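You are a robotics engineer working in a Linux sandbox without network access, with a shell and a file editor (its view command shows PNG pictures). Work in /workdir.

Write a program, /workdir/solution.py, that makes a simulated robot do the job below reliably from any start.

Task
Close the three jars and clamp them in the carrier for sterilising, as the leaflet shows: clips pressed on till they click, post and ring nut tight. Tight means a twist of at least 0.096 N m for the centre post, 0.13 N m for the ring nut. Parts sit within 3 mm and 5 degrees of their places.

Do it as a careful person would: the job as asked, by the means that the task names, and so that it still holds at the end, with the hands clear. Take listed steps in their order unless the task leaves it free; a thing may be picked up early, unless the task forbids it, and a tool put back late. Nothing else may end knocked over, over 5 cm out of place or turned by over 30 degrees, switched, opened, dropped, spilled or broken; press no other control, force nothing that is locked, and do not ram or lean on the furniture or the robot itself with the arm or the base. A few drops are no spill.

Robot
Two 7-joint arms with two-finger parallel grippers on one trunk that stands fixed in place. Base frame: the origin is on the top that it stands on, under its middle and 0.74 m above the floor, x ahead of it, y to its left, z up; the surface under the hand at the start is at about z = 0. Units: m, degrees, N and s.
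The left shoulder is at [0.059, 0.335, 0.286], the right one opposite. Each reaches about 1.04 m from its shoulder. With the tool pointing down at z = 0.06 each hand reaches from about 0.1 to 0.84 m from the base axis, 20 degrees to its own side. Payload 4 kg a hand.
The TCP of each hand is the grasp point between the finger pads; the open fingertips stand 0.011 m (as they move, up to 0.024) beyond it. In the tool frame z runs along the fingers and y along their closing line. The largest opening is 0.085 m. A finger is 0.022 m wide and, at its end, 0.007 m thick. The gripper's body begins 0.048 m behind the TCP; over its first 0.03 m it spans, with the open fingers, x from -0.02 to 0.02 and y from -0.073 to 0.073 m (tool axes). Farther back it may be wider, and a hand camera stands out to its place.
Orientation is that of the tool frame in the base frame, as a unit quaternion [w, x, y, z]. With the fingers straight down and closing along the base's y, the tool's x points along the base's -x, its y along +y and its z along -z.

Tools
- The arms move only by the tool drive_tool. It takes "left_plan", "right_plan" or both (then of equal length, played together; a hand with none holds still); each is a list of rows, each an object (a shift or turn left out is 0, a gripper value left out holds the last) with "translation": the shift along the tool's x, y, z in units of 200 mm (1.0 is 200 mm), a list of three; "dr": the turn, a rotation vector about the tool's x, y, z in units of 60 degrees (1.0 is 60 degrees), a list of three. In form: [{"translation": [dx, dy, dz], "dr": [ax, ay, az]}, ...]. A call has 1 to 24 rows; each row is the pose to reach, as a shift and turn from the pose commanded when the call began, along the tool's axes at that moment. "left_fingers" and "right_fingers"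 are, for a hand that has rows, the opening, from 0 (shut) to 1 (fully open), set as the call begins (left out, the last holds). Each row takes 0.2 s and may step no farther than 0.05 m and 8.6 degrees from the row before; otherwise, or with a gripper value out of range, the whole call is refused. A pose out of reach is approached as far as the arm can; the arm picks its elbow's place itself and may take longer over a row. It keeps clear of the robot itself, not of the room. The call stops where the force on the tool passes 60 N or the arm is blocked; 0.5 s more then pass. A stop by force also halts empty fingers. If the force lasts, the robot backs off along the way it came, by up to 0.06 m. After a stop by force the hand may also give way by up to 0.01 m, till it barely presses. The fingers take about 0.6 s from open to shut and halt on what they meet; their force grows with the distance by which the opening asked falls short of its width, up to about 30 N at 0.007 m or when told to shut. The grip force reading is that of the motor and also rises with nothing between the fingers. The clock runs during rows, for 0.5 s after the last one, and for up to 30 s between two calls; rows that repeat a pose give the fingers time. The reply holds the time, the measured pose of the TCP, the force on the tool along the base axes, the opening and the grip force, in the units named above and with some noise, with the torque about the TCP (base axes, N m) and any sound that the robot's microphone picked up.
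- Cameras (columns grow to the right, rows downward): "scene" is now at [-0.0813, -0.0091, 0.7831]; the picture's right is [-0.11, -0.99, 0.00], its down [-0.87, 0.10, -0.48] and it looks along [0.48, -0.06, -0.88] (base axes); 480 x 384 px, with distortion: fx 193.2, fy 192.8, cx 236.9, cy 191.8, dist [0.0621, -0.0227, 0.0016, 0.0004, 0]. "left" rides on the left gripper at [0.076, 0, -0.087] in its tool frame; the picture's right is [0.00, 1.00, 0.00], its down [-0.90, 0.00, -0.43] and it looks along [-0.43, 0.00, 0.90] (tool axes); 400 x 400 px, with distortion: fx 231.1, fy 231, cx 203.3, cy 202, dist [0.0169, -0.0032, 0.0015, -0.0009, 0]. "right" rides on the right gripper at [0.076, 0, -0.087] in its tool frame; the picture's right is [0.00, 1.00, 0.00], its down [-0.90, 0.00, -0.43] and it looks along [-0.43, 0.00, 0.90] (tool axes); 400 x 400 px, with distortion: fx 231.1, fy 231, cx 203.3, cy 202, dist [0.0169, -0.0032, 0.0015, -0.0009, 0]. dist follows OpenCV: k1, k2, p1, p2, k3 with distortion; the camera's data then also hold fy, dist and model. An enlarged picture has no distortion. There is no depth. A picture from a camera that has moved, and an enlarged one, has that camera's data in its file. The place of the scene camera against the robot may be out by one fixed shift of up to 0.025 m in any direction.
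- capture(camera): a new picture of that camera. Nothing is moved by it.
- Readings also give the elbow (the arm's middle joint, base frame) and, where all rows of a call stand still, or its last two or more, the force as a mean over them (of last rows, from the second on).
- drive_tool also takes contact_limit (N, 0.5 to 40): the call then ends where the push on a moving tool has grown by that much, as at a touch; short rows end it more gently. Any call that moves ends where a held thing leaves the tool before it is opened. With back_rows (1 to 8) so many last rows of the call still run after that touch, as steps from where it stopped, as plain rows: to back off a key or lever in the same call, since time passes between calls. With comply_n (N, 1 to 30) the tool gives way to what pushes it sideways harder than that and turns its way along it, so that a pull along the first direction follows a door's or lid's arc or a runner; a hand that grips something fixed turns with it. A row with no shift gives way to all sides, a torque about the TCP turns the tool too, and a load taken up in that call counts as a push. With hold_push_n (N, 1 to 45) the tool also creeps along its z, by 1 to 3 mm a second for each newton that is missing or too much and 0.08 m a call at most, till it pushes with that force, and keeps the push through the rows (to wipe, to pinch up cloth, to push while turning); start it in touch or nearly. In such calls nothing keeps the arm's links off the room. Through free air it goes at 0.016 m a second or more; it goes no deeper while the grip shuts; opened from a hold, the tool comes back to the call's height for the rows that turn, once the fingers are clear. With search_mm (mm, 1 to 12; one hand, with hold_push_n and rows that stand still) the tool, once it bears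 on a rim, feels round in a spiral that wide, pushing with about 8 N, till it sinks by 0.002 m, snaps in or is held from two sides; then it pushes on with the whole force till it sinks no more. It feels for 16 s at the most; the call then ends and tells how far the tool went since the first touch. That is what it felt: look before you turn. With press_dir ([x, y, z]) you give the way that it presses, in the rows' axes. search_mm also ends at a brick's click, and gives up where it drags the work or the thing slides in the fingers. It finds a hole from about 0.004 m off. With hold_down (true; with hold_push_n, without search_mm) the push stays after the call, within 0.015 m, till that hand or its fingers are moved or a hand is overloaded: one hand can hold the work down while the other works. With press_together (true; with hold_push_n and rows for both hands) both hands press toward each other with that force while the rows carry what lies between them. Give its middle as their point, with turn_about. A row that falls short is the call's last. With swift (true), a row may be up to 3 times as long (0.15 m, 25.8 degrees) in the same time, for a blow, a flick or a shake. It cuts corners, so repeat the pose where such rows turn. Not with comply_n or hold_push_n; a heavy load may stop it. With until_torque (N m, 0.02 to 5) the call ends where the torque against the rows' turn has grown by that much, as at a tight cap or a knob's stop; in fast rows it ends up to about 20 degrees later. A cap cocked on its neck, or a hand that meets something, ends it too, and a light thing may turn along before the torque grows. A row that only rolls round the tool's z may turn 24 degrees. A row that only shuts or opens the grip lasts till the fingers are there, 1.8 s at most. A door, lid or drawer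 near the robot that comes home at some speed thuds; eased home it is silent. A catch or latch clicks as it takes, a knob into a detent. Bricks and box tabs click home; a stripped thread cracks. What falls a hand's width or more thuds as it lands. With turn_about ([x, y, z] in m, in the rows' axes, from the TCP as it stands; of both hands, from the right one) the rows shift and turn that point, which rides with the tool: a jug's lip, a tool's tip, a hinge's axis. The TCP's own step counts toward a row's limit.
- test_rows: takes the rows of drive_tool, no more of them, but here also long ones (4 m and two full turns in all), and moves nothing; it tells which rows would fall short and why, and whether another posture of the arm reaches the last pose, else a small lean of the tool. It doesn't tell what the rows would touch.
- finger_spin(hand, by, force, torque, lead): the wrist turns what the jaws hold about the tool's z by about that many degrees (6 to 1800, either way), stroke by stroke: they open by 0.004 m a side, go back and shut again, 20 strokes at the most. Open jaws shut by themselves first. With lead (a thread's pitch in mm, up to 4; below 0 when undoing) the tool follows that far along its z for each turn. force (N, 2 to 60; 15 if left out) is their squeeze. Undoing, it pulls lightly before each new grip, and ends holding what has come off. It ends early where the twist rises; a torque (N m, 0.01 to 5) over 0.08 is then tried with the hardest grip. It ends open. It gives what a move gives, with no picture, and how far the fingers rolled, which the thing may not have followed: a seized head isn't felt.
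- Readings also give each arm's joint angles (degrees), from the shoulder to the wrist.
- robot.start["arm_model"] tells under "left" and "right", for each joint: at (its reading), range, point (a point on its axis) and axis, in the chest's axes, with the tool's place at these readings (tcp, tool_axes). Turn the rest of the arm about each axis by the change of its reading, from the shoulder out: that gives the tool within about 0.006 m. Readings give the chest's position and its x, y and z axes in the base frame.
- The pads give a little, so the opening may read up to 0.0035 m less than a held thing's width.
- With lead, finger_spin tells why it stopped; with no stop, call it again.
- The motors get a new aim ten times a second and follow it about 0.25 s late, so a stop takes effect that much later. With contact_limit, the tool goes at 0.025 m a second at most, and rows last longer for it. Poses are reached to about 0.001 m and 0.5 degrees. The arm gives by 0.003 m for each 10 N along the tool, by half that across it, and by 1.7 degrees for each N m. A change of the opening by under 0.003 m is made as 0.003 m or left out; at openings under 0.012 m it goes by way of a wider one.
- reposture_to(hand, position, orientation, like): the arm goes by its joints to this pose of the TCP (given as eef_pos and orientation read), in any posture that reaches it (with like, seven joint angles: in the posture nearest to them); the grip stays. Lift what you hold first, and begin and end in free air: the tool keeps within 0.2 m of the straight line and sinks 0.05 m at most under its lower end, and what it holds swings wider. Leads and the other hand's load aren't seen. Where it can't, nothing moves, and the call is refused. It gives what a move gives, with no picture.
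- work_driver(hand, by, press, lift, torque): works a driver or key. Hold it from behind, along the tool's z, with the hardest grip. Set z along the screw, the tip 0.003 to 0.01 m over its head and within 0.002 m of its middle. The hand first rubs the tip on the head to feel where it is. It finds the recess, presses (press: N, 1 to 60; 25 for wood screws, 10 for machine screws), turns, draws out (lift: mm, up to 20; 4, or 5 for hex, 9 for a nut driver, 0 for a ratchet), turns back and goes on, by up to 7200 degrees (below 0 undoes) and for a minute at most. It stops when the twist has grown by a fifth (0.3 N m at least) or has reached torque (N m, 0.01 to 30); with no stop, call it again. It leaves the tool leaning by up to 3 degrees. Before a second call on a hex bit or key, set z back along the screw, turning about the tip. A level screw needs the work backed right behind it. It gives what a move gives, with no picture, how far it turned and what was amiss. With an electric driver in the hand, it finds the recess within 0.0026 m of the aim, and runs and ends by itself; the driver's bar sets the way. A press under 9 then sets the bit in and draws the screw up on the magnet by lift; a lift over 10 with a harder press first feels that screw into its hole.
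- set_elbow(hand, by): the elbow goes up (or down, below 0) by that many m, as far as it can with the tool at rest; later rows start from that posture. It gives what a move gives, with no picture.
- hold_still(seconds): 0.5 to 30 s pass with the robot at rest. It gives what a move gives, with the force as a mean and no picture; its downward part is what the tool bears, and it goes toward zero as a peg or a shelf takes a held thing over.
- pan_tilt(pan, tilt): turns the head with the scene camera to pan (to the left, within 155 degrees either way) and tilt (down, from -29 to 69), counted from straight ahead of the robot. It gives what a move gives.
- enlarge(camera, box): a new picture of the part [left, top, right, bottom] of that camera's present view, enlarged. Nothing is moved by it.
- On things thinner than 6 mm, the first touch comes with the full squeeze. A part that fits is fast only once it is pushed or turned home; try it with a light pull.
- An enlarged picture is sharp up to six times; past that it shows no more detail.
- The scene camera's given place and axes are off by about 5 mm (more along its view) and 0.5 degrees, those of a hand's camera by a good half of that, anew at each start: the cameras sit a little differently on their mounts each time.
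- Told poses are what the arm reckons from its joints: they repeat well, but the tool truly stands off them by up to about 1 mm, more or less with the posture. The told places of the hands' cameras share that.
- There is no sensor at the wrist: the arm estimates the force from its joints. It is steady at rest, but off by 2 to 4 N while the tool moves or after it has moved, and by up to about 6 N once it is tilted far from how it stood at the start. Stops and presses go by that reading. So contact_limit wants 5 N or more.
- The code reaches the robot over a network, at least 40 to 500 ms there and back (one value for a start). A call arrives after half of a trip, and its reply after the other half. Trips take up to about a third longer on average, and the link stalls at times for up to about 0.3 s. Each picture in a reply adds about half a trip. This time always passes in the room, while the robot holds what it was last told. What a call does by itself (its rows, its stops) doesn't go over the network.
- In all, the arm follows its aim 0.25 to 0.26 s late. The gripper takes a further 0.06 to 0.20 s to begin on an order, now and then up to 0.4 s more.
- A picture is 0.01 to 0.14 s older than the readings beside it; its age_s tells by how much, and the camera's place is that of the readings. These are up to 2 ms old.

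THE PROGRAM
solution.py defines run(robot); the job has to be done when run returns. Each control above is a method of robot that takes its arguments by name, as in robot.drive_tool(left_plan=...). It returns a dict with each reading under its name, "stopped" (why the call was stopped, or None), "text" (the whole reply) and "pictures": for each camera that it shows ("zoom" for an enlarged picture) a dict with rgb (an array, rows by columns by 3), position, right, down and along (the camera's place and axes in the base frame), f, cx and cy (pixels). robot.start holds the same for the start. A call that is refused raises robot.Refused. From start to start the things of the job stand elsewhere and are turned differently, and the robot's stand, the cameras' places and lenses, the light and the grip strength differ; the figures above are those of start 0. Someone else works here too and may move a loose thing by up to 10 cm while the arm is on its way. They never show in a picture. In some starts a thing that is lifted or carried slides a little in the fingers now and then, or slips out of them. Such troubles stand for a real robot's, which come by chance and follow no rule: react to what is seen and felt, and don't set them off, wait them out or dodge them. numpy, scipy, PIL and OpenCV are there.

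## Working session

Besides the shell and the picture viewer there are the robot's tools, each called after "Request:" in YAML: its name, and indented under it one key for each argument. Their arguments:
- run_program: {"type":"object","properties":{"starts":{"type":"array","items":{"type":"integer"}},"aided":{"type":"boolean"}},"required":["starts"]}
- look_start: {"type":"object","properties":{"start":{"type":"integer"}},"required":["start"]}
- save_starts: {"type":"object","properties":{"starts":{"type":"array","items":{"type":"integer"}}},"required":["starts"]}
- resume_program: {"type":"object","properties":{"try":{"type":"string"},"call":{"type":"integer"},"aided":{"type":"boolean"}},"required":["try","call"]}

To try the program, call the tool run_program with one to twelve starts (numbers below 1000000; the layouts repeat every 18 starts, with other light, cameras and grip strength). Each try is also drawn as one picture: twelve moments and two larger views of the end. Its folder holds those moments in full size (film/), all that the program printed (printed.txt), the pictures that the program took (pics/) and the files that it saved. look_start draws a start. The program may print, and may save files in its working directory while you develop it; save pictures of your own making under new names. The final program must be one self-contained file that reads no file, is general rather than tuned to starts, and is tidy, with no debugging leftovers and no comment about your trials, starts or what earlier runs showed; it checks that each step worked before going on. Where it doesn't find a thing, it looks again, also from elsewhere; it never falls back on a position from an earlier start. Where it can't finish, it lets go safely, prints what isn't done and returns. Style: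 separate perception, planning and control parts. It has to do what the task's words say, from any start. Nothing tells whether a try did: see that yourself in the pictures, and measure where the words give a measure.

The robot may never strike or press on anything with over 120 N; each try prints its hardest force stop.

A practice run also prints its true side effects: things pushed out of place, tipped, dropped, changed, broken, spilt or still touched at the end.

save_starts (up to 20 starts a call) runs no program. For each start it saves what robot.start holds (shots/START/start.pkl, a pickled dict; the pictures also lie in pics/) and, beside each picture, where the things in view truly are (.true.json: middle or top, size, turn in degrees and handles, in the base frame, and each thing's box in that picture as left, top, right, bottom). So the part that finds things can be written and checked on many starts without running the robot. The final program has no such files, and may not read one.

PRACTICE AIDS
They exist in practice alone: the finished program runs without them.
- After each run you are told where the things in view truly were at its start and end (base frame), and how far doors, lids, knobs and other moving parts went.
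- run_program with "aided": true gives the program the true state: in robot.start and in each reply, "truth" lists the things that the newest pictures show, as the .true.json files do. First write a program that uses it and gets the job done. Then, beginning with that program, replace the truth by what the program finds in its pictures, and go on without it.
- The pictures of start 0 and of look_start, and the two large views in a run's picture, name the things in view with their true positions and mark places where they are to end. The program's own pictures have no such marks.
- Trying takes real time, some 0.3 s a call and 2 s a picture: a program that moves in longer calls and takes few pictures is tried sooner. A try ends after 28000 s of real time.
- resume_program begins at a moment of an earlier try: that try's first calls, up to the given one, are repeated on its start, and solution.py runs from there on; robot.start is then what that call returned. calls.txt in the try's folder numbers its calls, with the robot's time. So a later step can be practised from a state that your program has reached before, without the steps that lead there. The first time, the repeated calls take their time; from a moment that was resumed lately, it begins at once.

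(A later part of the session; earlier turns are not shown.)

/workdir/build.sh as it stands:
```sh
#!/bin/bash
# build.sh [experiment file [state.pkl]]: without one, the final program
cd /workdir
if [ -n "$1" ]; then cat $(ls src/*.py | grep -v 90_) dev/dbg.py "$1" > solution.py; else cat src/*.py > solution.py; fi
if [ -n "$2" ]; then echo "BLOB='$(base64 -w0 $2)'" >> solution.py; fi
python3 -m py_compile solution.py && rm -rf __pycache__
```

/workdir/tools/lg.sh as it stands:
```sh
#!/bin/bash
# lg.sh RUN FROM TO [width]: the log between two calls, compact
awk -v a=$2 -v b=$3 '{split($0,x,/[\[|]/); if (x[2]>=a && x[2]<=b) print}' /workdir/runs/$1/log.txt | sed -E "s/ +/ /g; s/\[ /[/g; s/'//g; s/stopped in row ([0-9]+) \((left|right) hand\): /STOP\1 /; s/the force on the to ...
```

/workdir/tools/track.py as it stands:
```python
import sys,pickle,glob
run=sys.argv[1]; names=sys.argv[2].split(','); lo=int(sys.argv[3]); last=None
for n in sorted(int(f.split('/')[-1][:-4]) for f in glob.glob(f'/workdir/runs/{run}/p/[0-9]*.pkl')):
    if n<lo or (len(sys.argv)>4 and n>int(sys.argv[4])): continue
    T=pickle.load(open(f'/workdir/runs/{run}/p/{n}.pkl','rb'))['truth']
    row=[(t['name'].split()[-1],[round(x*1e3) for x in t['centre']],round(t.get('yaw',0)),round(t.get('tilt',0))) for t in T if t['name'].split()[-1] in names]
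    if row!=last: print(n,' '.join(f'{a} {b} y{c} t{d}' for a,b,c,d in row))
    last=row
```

```bash
cd /workdir && ./build.sh && cp solution.py /workdir/dev/solution_fallback.py; tools/lg.sh 023_start7 470 540 200; python3 tools/track.py 023_start7 jar,seal 470 540
```

```text
[470|813s] . drive l 1 {fingers: 0.0} [376.8 234.4 41.1] F [-2.4, -0.1, -0.4] Mz 0.01 o 0.0099 g 33.5 
[472|814s] fit seal 0.82/272 c1.09 (415.1,234.6,19.6|y-179.4 t0.0) d [-0. -0.3 1.6] 0.5 TRUE(411,235,19|y-89 t0 z18-21)
[472|814s] fit held_seal 0.83/271 c1.11 (415.3,234.6,19.9|y-179.3 t0.6) d [0.1 -0. 1.9] 0.6 TRUE(411,235,19|y-89 t0 z18-21)
[472|814s] measure_hold hold (42.9,-0.2,12.6|y179.3 t165.2) seen (42.5,-0.2,10.6|y179.3 t164.6) cpu 0.2
[473|816s] . drive l 4 [376.8 234.6 65.8] F [-2.6, 0.8, -1.1] Mz 0.15 o 0.0099 g 34.0 
[475|817s] fit held_seal 0.69/272 c1.12 (415.1,234.9,44.4|y-179.3 t0.6) d [-0. 0. -0.] 0.0 TRUE(411,235,44|y-89 t0 z43-45)
[475|817s] fit held_seal 0.69/271 c1.12 (414.8,234.9,43.6|y-179.2 t0.3) d [-0.3 0. -0.8] 0.8 TRUE(411,235,44|y-89 t0 z43-45)
[475|817s] pick cpu 0.8
[476|822s] . drive l 18 [403.6 26.9 138.3] F [-0.4, 0.6, -0.8] Mz 0.05 o 0.0099 g 33.5 
[478|823s] fit held_seal 0.71/272 c1.14 (385.1,-6.1,116.7|y61.1 t0.4) d [-0. 0. -0.] 0.0 TRUE(387,-3,116|y151 t0 z115-117)
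[478|823s] fit held_seal 0.71/271 c1.17 (385.1,-6.0,116.0|y61.2 t1.2) d [0. 0.1 -0.6] 1.6 TRUE(387,-3,116|y151 t0 z115-117)
[479|823s] fit jar 0.62/584 c1.08 (384.9,-6.1,20.5|y-30.6 t0.0) d [-0.6 -0.1 1.8] 0.0 TRUE(385,-6,59|y178 t0 z19-99)
[480|825s] . drive l 3 [404.1 27.5 125.9] F [-1.3, 0.2, -1.3] Mz 0.04 o 0.0099 g 33.6 
[482|826s] fit held_seal 0.72/272 c1.16 (385.3,-5.9,104.5|y61.1 t0.4) d [-0. 0. -0.] 0.0 TRUE(387,-3,104|y151 t0 z102-105)
[482|826s] fit held_seal 0.72/272 c1.17 (385.4,-5.7,104.0|y61.1 t0.2) d [0.1 0.2 -0.5] 0.2 TRUE(387,-3,104|y151 t0 z102-105)
[482|826s] line_up (384.9,-6.1,89.2|y61.0 t0.0) cpu 0.6
[483|827s] . drive l 2 [407.3 34.7 122.1] F [-0.9, -1.5, -1.0] Mz 0.1 o 0.0099 g 33.7 
[484|830s] . drive l 12 {cl: 20} [402.6 25.2 114.5] F [-1.6, 1.9, -1.5] Mz 0.03 o 0.0099 g 33.6 
[485|831s] . drive l 1 {fingers: 0.259} [402.5 25.2 114.3] F [-1.8, 1.4, -1.6] Mz 0.02 o 0.0221 g 0.0 
[486|832s] . drive l 3 [396.5 14.8 157.6] F [-0.2, 0.5, -0.6] Mz -0.03 o 0.0221 g 0.1 
[486|832s] check_seat
[488|833s] fit seal 0.73/279 c1.10 (384.1,-8.1,95.1|y60.6 t2.2) d [-0.8 -2. 5.8] 2.3 TRUE(386,-5,95|y151 t4 z91-99)
[488|833s] CLEAR HAND <run_path>.Setback: the seal does not lie as it should
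[489|835s] . drive l 3 [423.6 62.5 258.8] F [-2.0, -0.3, -1.5] Mz 0.01 o 0.0221 g 0.1 
[491|836s] view left cpu 0.7
[492|840s] . drive l 8 [345.8 171.5 261.1] F [-2.1, 1.0, -0.3] Mz 0.27 o 0.0221 g 0.0 
[494|841s] view left cpu 0.8
[495|843s] . drive l 4 [344.6 171.3 420.8] F [-1.2, -0.1, -3.7] Mz 0.14 o 0.0221 g 0.0 
[496|844s] . drive l 4 [289.8 110.1 460.8] F [-0.3, -0.2, -0.8] Mz 0.08 o 0.0221 g 0.0 
[497|846s] . drive l 4 [234.5 47.9 424. ] F [0.0, 1.3, 0.9] Mz 0.1 o 0.0221 g 0.0 
[498|847s] . drive l 4 [235.3 49.4 278.2] F [0.1, -1.1, -1.2] Mz 0.03 o 0.0221 g 0.1 
[500|848s] view left cpu 0.8
[500|848s] identify seal 0.81 c1.16 (384.0,-7.7,95.5|y60.7 t4.4) mid [385.8 -4.5 96.5] TRUE(386,-5,95|y151 t4 z91-99) [491, 494, 500]
[500|848s] next_move left seal (384.0,-7.7,95.5|y60.7 t4.4) w10/0 pitch 11->15 SEAT (384.9,-6.1,89.2|y61.0 t0.0) cost 353 cpu 0.6
[501|851s] . drive l 1 {fingers: 0.259} [235.4 49.2 278.3] F [0.3, -1.1, -1.3] Mz 0.03 o 0.0221 g 0.1 
[502|854s] . repos l 0 [286.2 106.1 363.2] F [-4.8, 0.6, 0.0] Mz 0.01 o 0.0221 g 0.0 
[503|857s] . repos l 0 [296.7 189.7 461.2] F [-0.6, 0.3, -1.6] Mz 0.06 o 0.0221 g 0.0 
[504|862s] . repos l 0 [399.2 20.1 249.6] F [-1.2, 0.7, 0.6] Mz 0.17 o 0.0221 g 0.0 
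[505|863s] . drive l 3 [399.3 19.9 159.1] F [-2.1, -0.2, -0.6] Mz -0.04 o 0.0221 g 0.0 
[507|864s] fit seal 0.65/133 c0.60 (384.1,-8.7,96.6|y60.4 t4.4) d [0.1 -1. 1. ] 0.2 TRUE(386,-5,95|y151 t4 z91-99)
[508|867s] . drive l 5 {cl: 8} [403.8 26.8 115.1] F [0.6, 1.8, -0.5] Mz 0.11 o 0.0221 g 0.1 
[510|869s] . drive l 1 {fingers: 0.0} [403.9 26.6 115.6] F [0.8, 1.9, -0.5] Mz 0.11 o 0.0099 g 33.6 
[512|870s] fit seal 0.59/35 c0.38 (384.0,-9.0,95.5|y59.8 t4.4) d [-0. -0.3 -0. ] 0.7 TRUE(386,-5,95|y150 t4 z91-99)
[512|870s] fit held_seal 0.65/35 c0.26 (383.2,-10.4,95.6|y59.9 t10.6) d [-0.8 -1.3 -0.4] 6.1 TRUE(386,-5,95|y150 t4 z91-99)
[512|870s] measure_hold hold (-43.7,0.2,12.3|y0.6 t165.1) seen (-45.3,0.2,12.0|y0.5 t159.0) cpu 0.2
[513|872s] . drive l 4 [403.6 26.3 141.5] F [-0.6, 0.0, -1.1] Mz 0.04 o 0.0099 g 34.0 
[515|873s] fit held_seal 0.63/35 c0.21 (382.9,-10.6,120.6|y59.9 t10.5) d [0. 0. -0.] 0.0 TRUE(385,-5,120|y150 t4 z116-124)
[515|873s] fit held_seal 0.70/36 c0.28 (381.9,-12.2,120.7|y60.1 t19.7) d [-1. -1.5 -0.6] 9.2 TRUE(385,-5,120|y150 t4 z116-124)
[515|873s] pick cpu 1.1
[516|874s] . drive l 1 [402.9 27.9 139.1] F [-1.1, 0.0, -1.3] Mz 0.07 o 0.0099 g 33.6 
[518|875s] fit held_seal 0.65/35 c0.26 (383.9,-7.7,116.0|y61.2 t6.2) d [0. -0. -0.] 0.0 TRUE(387,-2,116|y152 t0 z114-117)
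[518|875s] fit held_seal 0.71/35 c0.23 (383.0,-9.3,115.1|y61.4 t13.2) d [-0.9 -1.6 -1.4] 7.0 TRUE(387,-2,116|y152 t0 z114-117)
[519|875s] fit jar 0.18/108 c0.03 (382.7,-8.5,19.1|y-30.6 t0.0) d [-2.2 -2.4 0.4] 0.0 TRUE(385,-103,59|y115 t0 z19-99)
[519|875s] line_up SETBACK the carrier is not where it was
[519|875s] CLEAR HAND <run_path>.Setback: the carrier is not where it was
[520|877s] . drive l 3 {cl: 20} [402.7 27.9 167.7] F [-1.3, -0.9, -1.8] Mz -0.02 o 0.0099 g 33.8 
[522|878s] fit held_seal 0.63/35 c0.20 (383.7,-7.9,144.2|y61.2 t6.1) d [-0. -0. 0.] 0.0 TRUE(386,-2,144|y152 t0 z143-146)
[522|878s] fit held_seal 0.71/36 c0.23 (382.7,-9.4,144.0|y61.2 t14.5) d [-0.9 -1.5 -0.7] 8.3 TRUE(386,-2,144|y152 t0 z143-146)
[523|880s] . drive l 1 [403.8 26.9 135.9] F [-1.0, -1.3, 0.4] Mz -0.06 o 0.0099 g 33.5 
[525|881s] fit held_seal 0.59/35 c0.22 (383.2,-10.2,115.8|y59.8 t10.5) d [0. 0. -0.] 0.0 TRUE(386,-5,115|y150 t4 z111-119)
[525|881s] fit held_seal 0.66/36 c0.16 (382.0,-12.1,114.1|y60.0 t15.8) d [-1.1 -1.9 -2.1] 5.3 TRUE(386,-5,115|y150 t4 z111-119)
[525|881s] fit held_seal 0.66/36 c0.18 (382.0,-12.1,113.9|y60.0 t15.7) d [-1.1 -1.9 2.7] 5.2 TRUE(386,-5,115|y150 t4 z111-119)
[525|881s] fit held_seal 0.57/45 c0.10 (384.0,-8.8,101.9|y60.3 t7.4) d [0.7 1.4 -3.8] 3.2 TRUE(386,-5,115|y150 t4 z111-119)
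[525|881s] fit held_seal 0.57/45 c0.10 (383.9,-8.9,101.5|y60.3 t7.0) d [0.6 1.4 0.9] 3.5 TRUE(386,-5,115|y150 t4 z111-119)
[525|881s] fit held_seal 0.46/57 c0.09 (383.8,-9.2,100.2|y60.4 t5.7) d [0.4 1.1 4.6] 4.8 TRUE(386,-5,115|y150 t4 z111-119)
[525|881s] fit held_seal 0.37/46 c0.05 (381.0,-13.4,136.9|y60.2 t31.5) d [0.2 0.6 2.3] 3.0 TRUE(386,-5,115|y150 t4 z111-119)
[525|881s] fit held_seal 0.50/40 c0.06 (381.9,-12.0,128.6|y59.8 t22.0) d [0.5 1. 3.6] 0.5 TRUE(386,-5,115|y150 t4 z111-119)
[525|881s] fit held_seal 0.43/42 c0.08 (385.8,-5.6,106.8|y60.1 t3.6) d [0.2 0.3 -1. ] 5.0 TRUE(386,-5,115|y150 t4 z111-119)
[525|881s] fit held_seal 0.35/61 c0.02 (388.9,-0.2,105.8|y59.5 t14.9) d [-0.2 -0.3 5.5] 1.5 TRUE(386,-5,115|y150 t4 z111-119)
[526|884s] . drive l 10 {cl: 6.0} [404.1 26.2 107.1] F [0.1, 1.9, 0.8] Mz 0.05 o 0.0099 g 34.1 
[526|884s] lower SETBACK the seal finds nothing to rest on
[527|887s] . drive l 11 {cl: 6.0} [403.4 26.6 54.9] F [-2.6, 0.2, 1.1] Mz 0.06 o 0.0099 g 33.6 [STOP7 touch]
[528|888s] . drive l 1 {fingers: 0.259} [403.4 26.6 54.8] F [-2.1, -0.1, 0.1] Mz 0.07 o 0.0221 g 0.0 
[529|891s] . drive l 3 {cl: 10} [399.5 19.7 99.6] F [-1.7, 0.3, -2.0] Mz 0.02 o 0.0221 g 0.2 
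[530|896s] . drive l 10 [287.2 -54.9 239.3] F [-1.1, 0.2, 0.6] Mz 0.01 o 0.0221 g 0.1 
[532|897s] view left cpu 2.6
[533|899s] . drive l 4 [308.6 0. 255.2] F [-2.4, 0.7, -0.7] Mz 0.17 o 0.0221 g 0.0 
[534|900s] . drive l 4 [330.7 56.5 270.4] F [-3.5, 2.5, -1.0] Mz 0.23 o 0.0221 g 0.2 
[535|902s] . drive l 5 [357.9 125.8 291.2] F [-1.1, -0.2, -0.6] Mz 0.15 o 0.0221 g 0.0 
[537|903s] view left cpu 0.6
[537|903s] find_carrier (356.7,-56.0,10.0|y60.4 t0.0) cpu 3.4
[538|906s] . drive l 4 [349.1 27.5 249.1] F [-1.4, 1.4, 0.4] Mz 0.18 o 0.0221 g 0.1 
[539|908s] . drive l 4 [339.3 -70.7 207.9] F [-2.3, 0.0, -1.5] Mz 0.14 o 0.0221 g 0.1 
472 jar [385, -103, 59] y115 t0 seal [219, 235, 19] y-90 t0 jar [299, -55, 59] y-119 t0 seal [315, 235, 19] y-90 t0 jar [385, -6, 59] y178 t0 seal [411, 235, 19] y-89 t0
475 jar [385, -103, 59] y115 t0 seal [219, 235, 19] y-90 t0 jar [299, -55, 59] y-119 t0 seal [315, 235, 19] y-90 t0 jar [385, -6, 59] y178 t0 seal [411, 235, 44] y-89 t0
478 jar [385, -103, 59] y115 t0 seal [219, 235, 19] y-90 t0 jar [299, -55, 59] y-119 t0 seal [315, 235, 19] y-90 t0 jar [385, -6, 59] y178 t0 seal [387, -3, 116] y151 t0
482 jar [385, -103, 59] y115 t0 seal [219, 235, 19] y-90 t0 jar [299, -55, 59] y-119 t0 seal [315, 235, 19] y-90 t0 jar [385, -6, 59] y178 t0 seal [387, -3, 104] y151 t0
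488 jar [385, -103, 59] y115 t0 seal [219, 235, 19] y-90 t0 jar [299, -55, 59] y-119 t0 seal [315, 235, 19] y-90 t0 jar [384, -8, 59] y178 t0 seal [386, -5, 95] y151 t4
512 jar [385, -103, 59] y115 t0 seal [219, 235, 19] y-90 t0 jar [299, -55, 59] y-119 t0 seal [315, 235, 19] y-90 t0 jar [384, -8, 59] y178 t0 seal [386, -5, 95] y150 t4
515 jar [385, -103, 59] y115 t0 seal [219, 235, 19] y-90 t0 jar [299, -55, 59] y-119 t0 seal [315, 235, 19] y-90 t0 jar [459, 21, 39] y64 t100 seal [385, -5, 120] y150 t4
518 jar [385, -103, 59] y115 t0 seal [219, 235, 19] y-90 t0 jar [299, -55, 59] y-119 t0 seal [315, 235, 19] y-90 t0 jar [518, 315, 30] y-88 t87 seal [387, -2, 116] y152 t0
519 jar [385, -103, 59] y115 t0 seal [219, 235, 19] y-90 t0 jar [299, -55, 59] y-119 t0 seal [315, 235, 19] y-90 t0 jar [518, 327, 30] y-89 t87 seal [387, -2, 116] y152 t0
522 jar [385, -103, 59] y115 t0 seal [219, 235, 19] y-90 t0 jar [299, -55, 59] y-119 t0 seal [315, 235, 19] y-90 t0 jar [518, 325, 30] y-89 t87 seal [386, -2, 144] y152 t0
525 jar [385, -103, 59] y115 t0 seal [219, 235, 19] y-90 t0 jar [299, -55, 59] y-119 t0 seal [315, 235, 19] y-90 t0 jar [518, 325, 30] y-89 t87 seal [386, -5, 115] y150 t4
532 jar [385, -103, 59] y115 t0 seal [219, 235, 19] y-90 t0 jar [299, -55, 59] y-119 t0 seal [315, 235, 19] y-90 t0 jar [518, 325, 30] y-89 t87 seal [385, -5, 32] y150 t0
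```

```bash
cd /workdir && cat src/48_moves.py
```

```text
# ======================================================================================
# Planning: the assembly and the moves that build it
# ======================================================================================

ANY_YAW = range(0, 360, 15)
MAX_PITCH, MAX_SLOPE = 60, 32
GRIP_ROOM = 2.5 * MM


class Seat:
    """The place of one part: an offset from its base, and the yaws it may have, in the carrier's axes.

    rise is the height above that place at which the part comes clear of it. Lengths are given in millimetres.
    """

    def __init__(self, kind, carrier, base, offset, rise, yaws=ANY_YAW):
        self.kind, self.carrier, self.base, self.yaws = kind, carrier, base, yaws
        self.offset, self.rise, self.part = np.array(offset) * MM, rise * MM, None

    def support(self):
        return self.base.part if self.base else self.carrier

    def poses(self):
        origin = frame(self.support().pose[:3, 3], self.carrier.pose[:3, 1], Z) @ shift(self.offset)
        return np.array([origin @ turn(Z, yaw) for yaw in self.yaws])

    def nearest_pose(self, pose):
        """The pose on the seat that is turned most like a given one."""
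        if self.yaws is ANY_YAW:
            return frame(self.poses()[0, :3, 3], pose[:3, 1], Z)
        return min(self.poses(), key=lambda goal: gap(pose, goal)[1])


def assembly(carrier):
    """The seats, in the order of the leaflet."""
    post = Seat(POST, carrier, None, (0, 0, 14.3), 14.7)
    jars = [Seat(JAR, carrier, None, ring[:3, 3] / MM + 8.7 * Z, 14) for ring in RING_PLACES]
    holder = Seat(HOLDER, carrier, post, (0, 0, 98.5), 25.8, (0, 120, 240))
    return [post, *jars,
            *(Seat(SEAL, carrier, jar, (0, 0, 70.5), 9.5, [bearing(jar.offset)]) for jar in jars),
            *(Seat(LID, carrier, jar, (0, 0, 73), 7) for jar in jars),
            *(Seat(CLIP, carrier, jar, (0, 0, 63), 25, (30, 210)) for jar in jars),
            holder, Seat(NUT, carrier, holder, (0, 0, 16.2), 10.6)]


def way_in(kind, goal):
    """The poses through which a part comes to its seat, to be let go in the last of them.

    A seal fits too closely to go on level. With its far side tipped up, its inner edge by the tab is
    hooked against the jar's neck; that leaves all the play to the far side, which is then rolled down.
    """
    if kind is not SEAL:
        return [goal]
    return [goal @ shift((23.1 + outward) * MM, 0, height * MM) @ turn(Y, lean) @ shift(-23.1 * MM, 0, 0)
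            for outward, height, lean in ((3.5, 13.5, 12), (3.5, 4, 12), (-2.3, 3.2, 12), (-2.3, 1.3, 0))]


def way_down(goal, grip, seat=None):
    """The tool's poses as it sets a part down, on its seat or on the board, and draws back."""
    tools = (way_in(seat.kind, goal) if seat else [goal]) @ grip
    return [lifted(goal @ grip, seat.rise + 0.016 if seat else 0.02), *tools, backed_off(tools[-1])]


def resting_on(kind, attitude, spot):
    """The pose in which a kind, turned as given, has its middle over a spot and touches that spot's level."""
    pose = shift(spot) @ attitude @ shift(-kind.middle)
    return lifted(pose, spot[2] - carry(pose, kind.hull)[:, 2].min())


def come_to_rest(kind, pose):
    """The pose that a part takes on the board once it is let go: that of the nearest of its rests."""
    up = max((pose[:3, :3] @ (rest * (side, side, 1)) for rest in kind.rests for side in (1, -1)), key=lambda up: up[2])
    attitude = turn(np.cross(up, Z), angle_between(up, Z)) @ shift(-pose[:3, 3]) @ pose
    return resting_on(kind, attitude, np.r_[carry(pose, kind.middle)[:2], BOARD_TOP])


def with_up(up):
    """Attitudes, turned all ways, in which a direction of a part points up."""
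    return [turn(Z, yaw) @ inverse(frame(np.zeros(3), np.cross(up, Z + 0.1 * X), up)) for yaw in range(0, 360, 30)]


def spun_level(part):
    """A part's pose, where it is round spun about its axis till its y is level."""
    if part.kind.period or part.tilt() < 3:
        return part.pose
    return frame(part.pose[:3, 3], np.cross(Z, part.pose[:3, 2]), part.pose[:3, 2])


class Move:
    """An arm comes along a way, takes a part with a grip and sets it down at one of the goals, maybe on a seat."""

    def __init__(self, arm, part, grip, way, goals, cost, seat):
        self.arm, self.part, self.grip, self.way = arm, part, grip, way
        self.goals, self.cost, self.seat = goals, cost, seat


class Planner:
    """Finds the next move that brings a part nearer to its seat. It rates no more than PATIENCE poses for each way."""

    PATIENCE = 2500
    SPOTS = np.r_[grid(ticks(-0.125, 0.125, 0.05), (-0.27, -0.23, -0.19, -0.15, 0.15, 0.19, 0.23), (BOARD_TOP,)),
                  grid((-0.115,), (-0.1, -0.05, 0, 0.05, 0.1), (BOARD_TOP,))]

    def __init__(self, space):
        self.space, self.failed, self.rated, self.patience = space, [], {}, self.PATIENCE

    def shun(self, move):
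        """Makes moves dear that take or leave a part much as this one did."""
        self.failed += [(move.arm, move.way[2]), (move.arm, move.goals[0] @ move.grip.pose)]

    def failures(self, arm, tools):
        return sum((norm(tools[:, :3, 3] - tool[:3, 3]) < 0.03) & (turns_between(tools, tool) < 25)
                   for other, tool in self.failed if other is arm)

    def usable(self, arm, tools):
        """Whether the hand points far enough down, closes nearly level and is within reach."""
        level = np.abs(tools[:, 2, 1]) < np.sin(np.radians(MAX_SLOPE))
        return (pitch(tools) < MAX_PITCH) & level & arm.kinematics.within_reach(tools)

    def grip_room(self, part, grip, tool):
        """The least clearance of the hand as it closes, lifts and comes in."""
        room = self.space.hand_room(np.array([tool, lifted(tool, 0.02)]), empty_hand(grip.width), [part]).min()
        if room < GRIP_ROOM:
            return room
        way = np.array([backed_off(tool, back) for back in (0, 0.015, 0.03, BACK_OFF)])
        return min(room, self.space.hand_room(way, empty_hand(grip.opening), [part]).min())

    def rate(self, arm, part, grip, tool):
        """The hand's clearance with a grip at a pose, and the arm's stances for it."""
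        key = arm, part, grip.width, *np.round(tool[:3].ravel(), 4)
        if key not in self.rated:
            room = self.grip_room(part, grip, tool)
            self.rated[key] = room, arm.router.stances(tool) if room > GRIP_ROOM else (np.zeros((0, 7)), np.zeros(0))
            self.patience -= 1
        return self.rated[key]

    def holds(self, arm, part, grips, tools, costs, posture):
        """Ways to hold a part with the tool in some poses, each with its grip: (cost, index, posture).

        They are rated in batches, the likelier ones first, and each batch is given with its best first.
        """
        def rated(indices):
            for index in itertools.takewhile(lambda _: self.patience > 0, indices):
                room, stances = self.rate(arm, part, grips[index], tools[index])
                effort, taken = easiest(stances, posture)
                if np.isfinite(effort):
                    yield costs[index] + 15000 * max(0, 0.009 - room) + 0.7 * effort, index, taken

        costs = costs + 0.5 * pitch(tools) + 300 * np.abs(tools[:, 2, 1]) + 200 * self.failures(arm, tools)
        order = np.argsort(costs + 0.3 * turns_between(tools, arm.kinematics.forward(posture[None])[0][0]))
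        self.patience -= 0.5
        holds = rated(order[self.usable(arm, tools)[order]])
        while batch := sorted(itertools.islice(holds, 14), key=lambda hold: hold[0]):
            yield from batch

    def picks(self, arm, part, grips):
        """The grips with which an arm can take a part: (cost, grip, posture)."""
        part.pose = spun_level(part)
        tools = part.pose @ np.reshape([grip.approach for grip in grips], (-1, 4, 4))
        for cost, index, posture in self.holds(arm, part, grips, tools, np.array([grip.cost for grip in grips]), arm.posture):
            yield cost, grips[index], posture

    def places(self, arm, part, grip, goals, posture, seat):
        """The goals at which a part so held can be set down: (cost, index)."""
        costs = 3 * angle_between(goals[:, :3, 2], Z) + 1500 * np.maximum(0, -self.space.aside(arm, goals[:, :3, 3]))
        for cost, index, _ in self.holds(arm, part, [grip] * len(goals), goals @ grip.pose, costs, posture):
            if arm.router.can_follow(way_down(goals[index], grip.pose, seat)):
                yield cost, index

    def way_to(self, part, grip):
        """The tool's poses as it comes from above the clutter, takes a part and lifts it."""
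        tool = part.pose @ grip.approach
        height = self.space.clutter() + 5 * MM - empty_hand(grip.opening).lowest(backed_off(tool)[None])[0]
        return [lifted(backed_off(tool), max(height, 0)), backed_off(tool), tool, lifted(tool, 0.03)]

    def can_take(self, arm, part, grip, way):
        """Whether the arm can go all the way, and the part has room to turn in line with the fingers."""
        turned = carry(way[2] @ inverse(grip.pose), part.kind.outline)
        return nearest(self.space.ground + self.space.furniture, turned).min() > -3 * MM and arm.router.can_follow(way)

    def moves(self, arm, part, grips, goals, seat=None, leads_on=lambda index: True):
        """Moves that bring a part to a goal, on a seat or else to one from which it can be taken further."""
        for cost, grip, posture in self.picks(arm, part, grips):
            way = self.way_to(part, grip)
            if self.can_take(arm, part, grip, way):
                places = (place for place in self.places(arm, part, grip, goals, posture, seat) if leads_on(place[1]))
                for extra, first in itertools.islice(places, 1):
                    others = (goals[index] for _, index in itertools.islice(places, 3))
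                    yield Move(arm, part, grip, way, itertools.chain([goals[first]], others), cost + extra, seat)

    def spots(self, arm, part):
        """A few free places on the board, well apart, where an arm works at ease."""
        spots = carry(self.space.board, self.SPOTS)
        room = nearest(self.space.solids([part]), spots + 0.01 * Z)
        room = np.minimum(room, self.space.furniture_room(spots) - 0.04) - part.kind.radius
        free = (room > 0.012) & (norm((spots - arm.kinematics.shoulder)[:, :2]) > 0.3)
        order = np.argsort(norm(self.SPOTS - (0.01, 0.2 * arm.sign, 0)) - 6 * np.minimum(room, 0.04))
        chosen = []
        for spot in spots[order[free[order]]]:
            if all(norm(spot - other) > 0.07 for other in chosen):
                chosen.append(spot)
        return chosen[:5]

    def seating(self, arm, part, seat):
        return self.moves(arm, part, [grip for grip in GRIPS[part.kind] if grip.seats], seat.poses(), seat)

    def relocation(self, arm, part, seat, grips, attitudes, next_ways):
        """Moves to a spot on the board, in one of some attitudes, from which one of some ways leads on."""
        @functools.cache
        def leads_on(index):
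            pose, part.pose = part.pose, come_to_rest(part.kind, goals[index])
            found = any(any(way(self.space.arms_for(part.middle(), arm)[0], part, seat)) for way in next_ways)
            part.pose = pose
            return found

        goals = [resting_on(part.kind, attitude, spot) for spot in self.spots(arm, part) for attitude in attitudes]
        return self.moves(arm, part, grips, np.reshape(goals, (-1, 4, 4)), leads_on=leads_on)

    def standing_up(self, arm, part, seat):
        """Moves that leave a part standing, or leaning so little that it comes to stand."""
        attitudes = [turn(Z, yaw) @ turn(heading(way), lean) for lean in SAFE_LEANS.get(part.kind, (0,))
                     for way in range(0, 360, 30 if lean else 360) for yaw in range(0, 360, 30)]
        return self.relocation(arm, part, seat, GRIPS[part.kind], attitudes, [self.seating])

    def laying_aside(self, arm, part, seat, grips=None, further=()):
        """Moves that leave a part lying flat, or else as it lies now, but so that it can be seated or stood up next."""
        flat = [attitude for rest in part.kind.rests[1:2] if abs(rest[2]) < 0.5
                for side in (1, -1) for attitude in with_up(rest * (side, side, 1))]
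        for attitudes in (flat, with_up(part.pose[2, :3])):
            yield from self.relocation(arm, part, seat, GRIPS[part.kind] if grips is None else grips, attitudes,
                                       further or [self.seating, self.standing_up])

    def fetching(self, arm, part, seat):
        """Moves that only get a part into the open, where it can be turned as needed."""
        return self.laying_aside(arm, part, seat, further=[self.laying_aside])

    def digging_out(self, arm, part, seat):
        return self.laying_aside(arm, part, seat, skew_grips(part.kind), [self.standing_up, self.laying_aside])

    def next_move(self, seat):
        """The simplest move for any of the loose parts that belong on a seat; one that lies on the carrier goes first."""
        self.rated.clear()
        parts = self.space.loose(seat.kind)
        parts = [part for part in parts if norm((part.middle() - seat.carrier.middle())[:2]) < CARRIER.radius] or parts
        stages = (self.seating,), (self.standing_up, self.laying_aside, self.fetching), (self.digging_out,)
        for choice, way in (pair for ways in stages for pair in itertools.product((0, 1), ways)):
            moves = []
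            for part in parts:
                self.patience = self.PATIENCE
                moves += itertools.islice(way(self.space.arms_for(part.middle())[choice], part, seat), 3)
            if moves:
                move, self.patience = min(moves, key=lambda move: move.cost), self.PATIENCE
                move.goals = list(move.goals)
                return move
        raise Unreachable(f"no {seat.kind.name} can be reached")
```

```bash
cd /workdir && for r in 1 2 3 4 5 6 7 8 10; do echo "== $r"; grep -n "check_seat" -A1 runs/023_start$r/log.txt | grep "fit seal" | sed -E 's/ +/ /g' | cut -c1-170; done
```

```text
== 1
345-[381|675s] fit seal 0.79/285 c1.11 (433.8,-7.7,94.0|y60.2 t0.5) d [-0.5 -1.9 4.8] 0.6 TRUE(435,-4,94|y150 t1 z92-96)
381-[416|722s] fit seal 0.61/130 c0.58 (432.4,-6.2,89.5|y60.3 t2.4) d [-1.5 -2. 0.5] 2.4 TRUE(434,-2,95|y150 t7 z89-101)
409-[442|754s] fit seal 0.70/283 c1.05 (350.3,-55.0,90.9|y178.9 t2.1) d [ 1.7 -0.6 1.9] 2.3 TRUE(347,-54,93|y-91 t0 z92-94)
440-[470|789s] fit seal 0.62/259 c0.81 (432.6,-102.4,94.7|y-60.6 t3.0) d [-1.3 2. 5.3] 3.0 TRUE(435,-105,95|y29 t4 z91-99)
495-[508|848s] fit seal 0.66/127 c0.71 (432.4,-103.4,83.0|y-60.5 t13.3) d [-1.3 1. -5.4] 13.3 TRUE(434,-105,93|y29 t2 z91-96)
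534-[545|889s] fit seal 0.69/257 c0.89 (432.9,-103.2,94.7|y-60.0 t3.1) d [-0.7 1.6 5.3] 3.1 TRUE(434,-106,95|y30 t3 z92-98)
586-[580|935s] fit seal 0.65/128 c0.78 (434.2,-104.8,84.1|y-59.2 t10.4) d [-0.4 1.4 -4.4] 10.5 TRUE(436,-107,95|y31 t6 z90-100)
624-[616|978s] fit seal 0.68/280 c1.00 (432.8,-102.4,93.9|y-60.2 t1.0) d [-0.8 1.3 4.6] 1.0 TRUE(434,-105,94|y30 t3 z91-97)
== 2
379-[415|713s] fit seal 0.79/289 c1.12 (433.5,-9.0,93.3|y58.8 t0.7) d [-0.4 -2.2 4.2] 1.2 TRUE(435,-5,93|y149 t0 z92-95)
408-[442|748s] fit seal 0.73/282 c1.06 (350.0,-54.7,90.3|y178.7 t2.0) d [ 1.3 -0.6 1.2] 2.3 TRUE(346,-55,92|y-91 t0 z91-94)
437-[469|781s] fit seal 0.73/257 c0.94 (432.4,-102.2,93.9|y-59.6 t3.1) d [-0.3 1.3 4.5] 3.1 TRUE(435,-106,95|y30 t3 z91-98)
== 3
491-[530|1033s] fit seal 0.63/266 c0.94 (433.9,-56.5,91.7|y60.4 t1.5) d [-0.6 -0.9 2.4] 1.6 TRUE(434,-54,94|y150 t2 z92-97)
520-[557|1068s] fit seal 0.70/281 c1.00 (349.9,-105.9,87.9|y-179.9 t1.1) d [ 1.6 -0.6 -1.3] 1.1 TRUE(347,-105,92|y-90 t1 z91-94)
553-[588|1107s] fit seal 0.73/283 c1.00 (434.4,-155.3,88.0|y-60.1 t0.9) d [-0.4 1.6 -1.2] 0.9 TRUE(434,-156,92|y30 t1 z90-93)
== 4
492-[538|952s] fit seal 0.70/282 c1.06 (382.8,-8.5,92.9|y60.3 t0.7) d [-1.3 -1.3 3.6] 0.8 TRUE(385,-5,94|y150 t2 z91-96)
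531-[567|992s] fit seal 0.71/260 c0.86 (300.7,-55.5,92.4|y179.4 t0.4) d [ 1.7 -0.5 3.3] 0.9 TRUE(297,-56,93|y-90 t0 z91-94)
579-[597|1036s] fit seal 0.63/132 c0.46 (382.3,-101.6,87.1|y-59.5 t4.5) d [-1.2 1.7 -1.8] 4.5 TRUE(384,-106,92|y31 t1 z91-94)
618-[634|1083s] fit seal 0.68/251 c0.89 (381.5,-101.5,91.6|y-59.9 t2.5) d [0. 0.5 2.5] 2.5 TRUE(384,-105,92|y30 t2 z90-95)
== 5
361-[395|770s] fit seal 0.67/278 c1.06 (384.0,-8.3,93.6|y58.2 t0.8) d [-0.7 -1.5 4.3] 1.3 TRUE(386,-5,94|y148 t2 z92-96)
390-[422|808s] fit seal 0.63/257 c0.86 (301.2,-55.1,91.1|y178.3 t1.8) d [ 1.6 -0.3 2. ] 2.0 TRUE(297,-55,92|y-92 t0 z91-94)
429-[451|852s] fit seal 0.59/133 c0.71 (383.0,-101.8,84.5|y-61.2 t1.8) d [-1.3 2. -4.6] 1.8 TRUE(384,-106,92|y29 t1 z90-94)
468-[488|904s] fit seal 0.55/258 c0.73 (383.5,-102.9,94.0|y-60.5 t3.4) d [-1.2 1.8 4.6] 3.4 TRUE(386,-106,95|y30 t5 z90-99)
527-[522|953s] fit seal 0.63/141 c0.64 (383.5,-101.9,84.6|y-62.0 t1.4) d [-0.7 1.4 -4.7] 1.8 TRUE(385,-106,92|y29 t1 z90-95)
== 6
502-[523|932s] fit seal 0.81/291 c1.16 (433.0,-7.8,92.6|y58.9 t1.4) d [-0.9 -2. 3.5] 1.5 TRUE(435,-5,93|y149 t0 z91-94)
530-[549|966s] fit seal 0.69/281 c1.06 (350.5,-56.0,93.2|y178.7 t1.6) d [ 1.5 -1.3 3.9] 1.7 TRUE(347,-55,94|y-91 t3 z91-98)
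558-[575|1000s] fit seal 0.72/256 c0.92 (433.1,-102.4,91.5|y-59.9 t0.4) d [-0.2 1.4 2.3] 0.8 TRUE(435,-106,92|y30 t0 z90-93)
== 7
445-[488|833s] fit seal 0.73/279 c1.10 (384.1,-8.1,95.1|y60.6 t2.2) d [-0.8 -2. 5.8] 2.3 TRUE(386,-5,95|y151 t4 z91-99)
== 8
476-[510|900s] fit seal 0.74/283 c0.99 (433.3,-7.8,92.1|y60.1 t1.2) d [-0.6 -1.1 2.8] 1.2 TRUE(435,-5,95|y150 t4 z91-98)
512-[536|934s] fit seal 0.61/257 c0.91 (347.9,-55.7,90.9|y-179.6 t1.0) d [1.1 1. 1.7] 1.2 TRUE(346,-55,93|y-90 t2 z91-96)
543-[565|974s] fit seal 0.59/256 c0.86 (432.3,-105.0,89.1|y-60.1 t0.8) d [-0.6 1.3 -0. ] 0.8 TRUE(434,-106,92|y30 t0 z90-93)
== 10
372-[390|733s] fit seal 0.67/291 c1.01 (433.5,-7.5,92.5|y58.9 t0.5) d [-0.2 -1.6 3.3] 1.1 TRUE(435,-4,94|y149 t1 z92-95)
402-[418|770s] fit seal 0.70/257 c0.96 (349.5,-55.1,89.6|y179.3 t0.9) d [ 1.2 -0.6 0.4] 1.1 TRUE(346,-55,92|y-90 t1 z90-93)
448-[446|808s] fit seal 0.68/258 c0.89 (432.5,-102.4,89.1|y-60.7 t1.2) d [-0.6 1.5 -0. ] 1.3 TRUE(435,-105,92|y29 t0 z91-94)
```

```bash
cd /workdir && for r in 1 2 3 4 5 6 7 8 10; do echo "== $r"; grep -E "CLEAR HAND|SLID" runs/023_start$r/log.txt | grep -v "seal does not lie" | sed -E 's/ +/ /g; s/<run_path>.//' | cut -c1-150 | head -12; done
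```

```text
== 1
[463|780s] SLID seal [-0. -0.1 1.2] [-0.2 -1.5 -0. ]
[532|877s] SLID seal [0.3 0. 0.3] [-0.1 4.1 0. ]
[606|967s] SLID seal [ 0.2 0. -0. ] [-0.1 1.3 -0.1]
[646|1020s] CLEAR HAND Setback: the lid finds nothing to rest on
[973|1513s] CLEAR HAND Setback: the fingers did not close on the clip
== 2
[282|550s] CLEAR HAND Setback: the jar is not where it was
[377|666s] SLID jar [ 1.2 -0.1 3.3] [ 0.8 1. -0. ]
[630|1022s] SLID clip [-0.4 -0. 3.4] [0.3 0.6 1.4]
[635|1030s] SLID clip [ 0. 0.1 -1.6] [ 0.2 -0.3 -0.3]
[855|1394s] SLID clip [ 0.4 -0. 3.8] [ 0.1 0.4 -0.3]
[950|1538s] SLID nut [ 3.2 0.3 -0.1] [ 2.3 -0.9 -0.2]
== 3
[520|1022s] SLID seal [0.8 0.4 2.6] [ 0.5 -3.7 -0.4]
[667|1212s] CLEAR HAND Setback: the lid does not come down on its seal
[670|1215s] SLID lid [-0.1 -0. 0. ] [ 0.2 6.8 -0. ]
[767|1408s] CLEAR HAND Setback: the fingers did not close on the clip
[876|1625s] SLID clip [ 0.3 -0.1 5. ] [-0.1 -0.2 -0.1]
[885|1640s] CLEAR HAND Setback: the clip does not click
[888|1643s] SLID clip [-1.4 0.3 -7.5] [ 4.6 0.6 -0.3]
== 4
[621|1070s] SLID seal [ 0.8 -0.2 1.4] [-0.6 2.5 -0.1]
== 5
[475|890s] SLID seal [0.4 0. 0.3] [-0.3 2.6 0.1]
== 6
[360|700s] CLEAR HAND Setback: the jar is not where it was
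[685|1158s] SLID clip [-9.5 0. 8.6] [ 1.3 -0.6 -0. ]
[946|1560s] CLEAR HAND Setback: the holder does not lie as it should
== 7
[519|875s] CLEAR HAND Setback: the carrier is not where it was
== 8
[583|1002s] SLID lid [-0.8 0. 4.3] [-0.1 0. 0. ]
[694|1161s] CLEAR HAND Setback: the fingers did not close on the clip
[951|1561s] SLID clip [-3.9 -0.1 2.7] [ 3.2 -0.5 0.2]
[1053|1704s] SLID nut [-0.7 -0.1 -0.4] [-0.8 0.1 1.4]
== 10
[767|1266s] CLEAR HAND Setback: the carrier is not where it was
```

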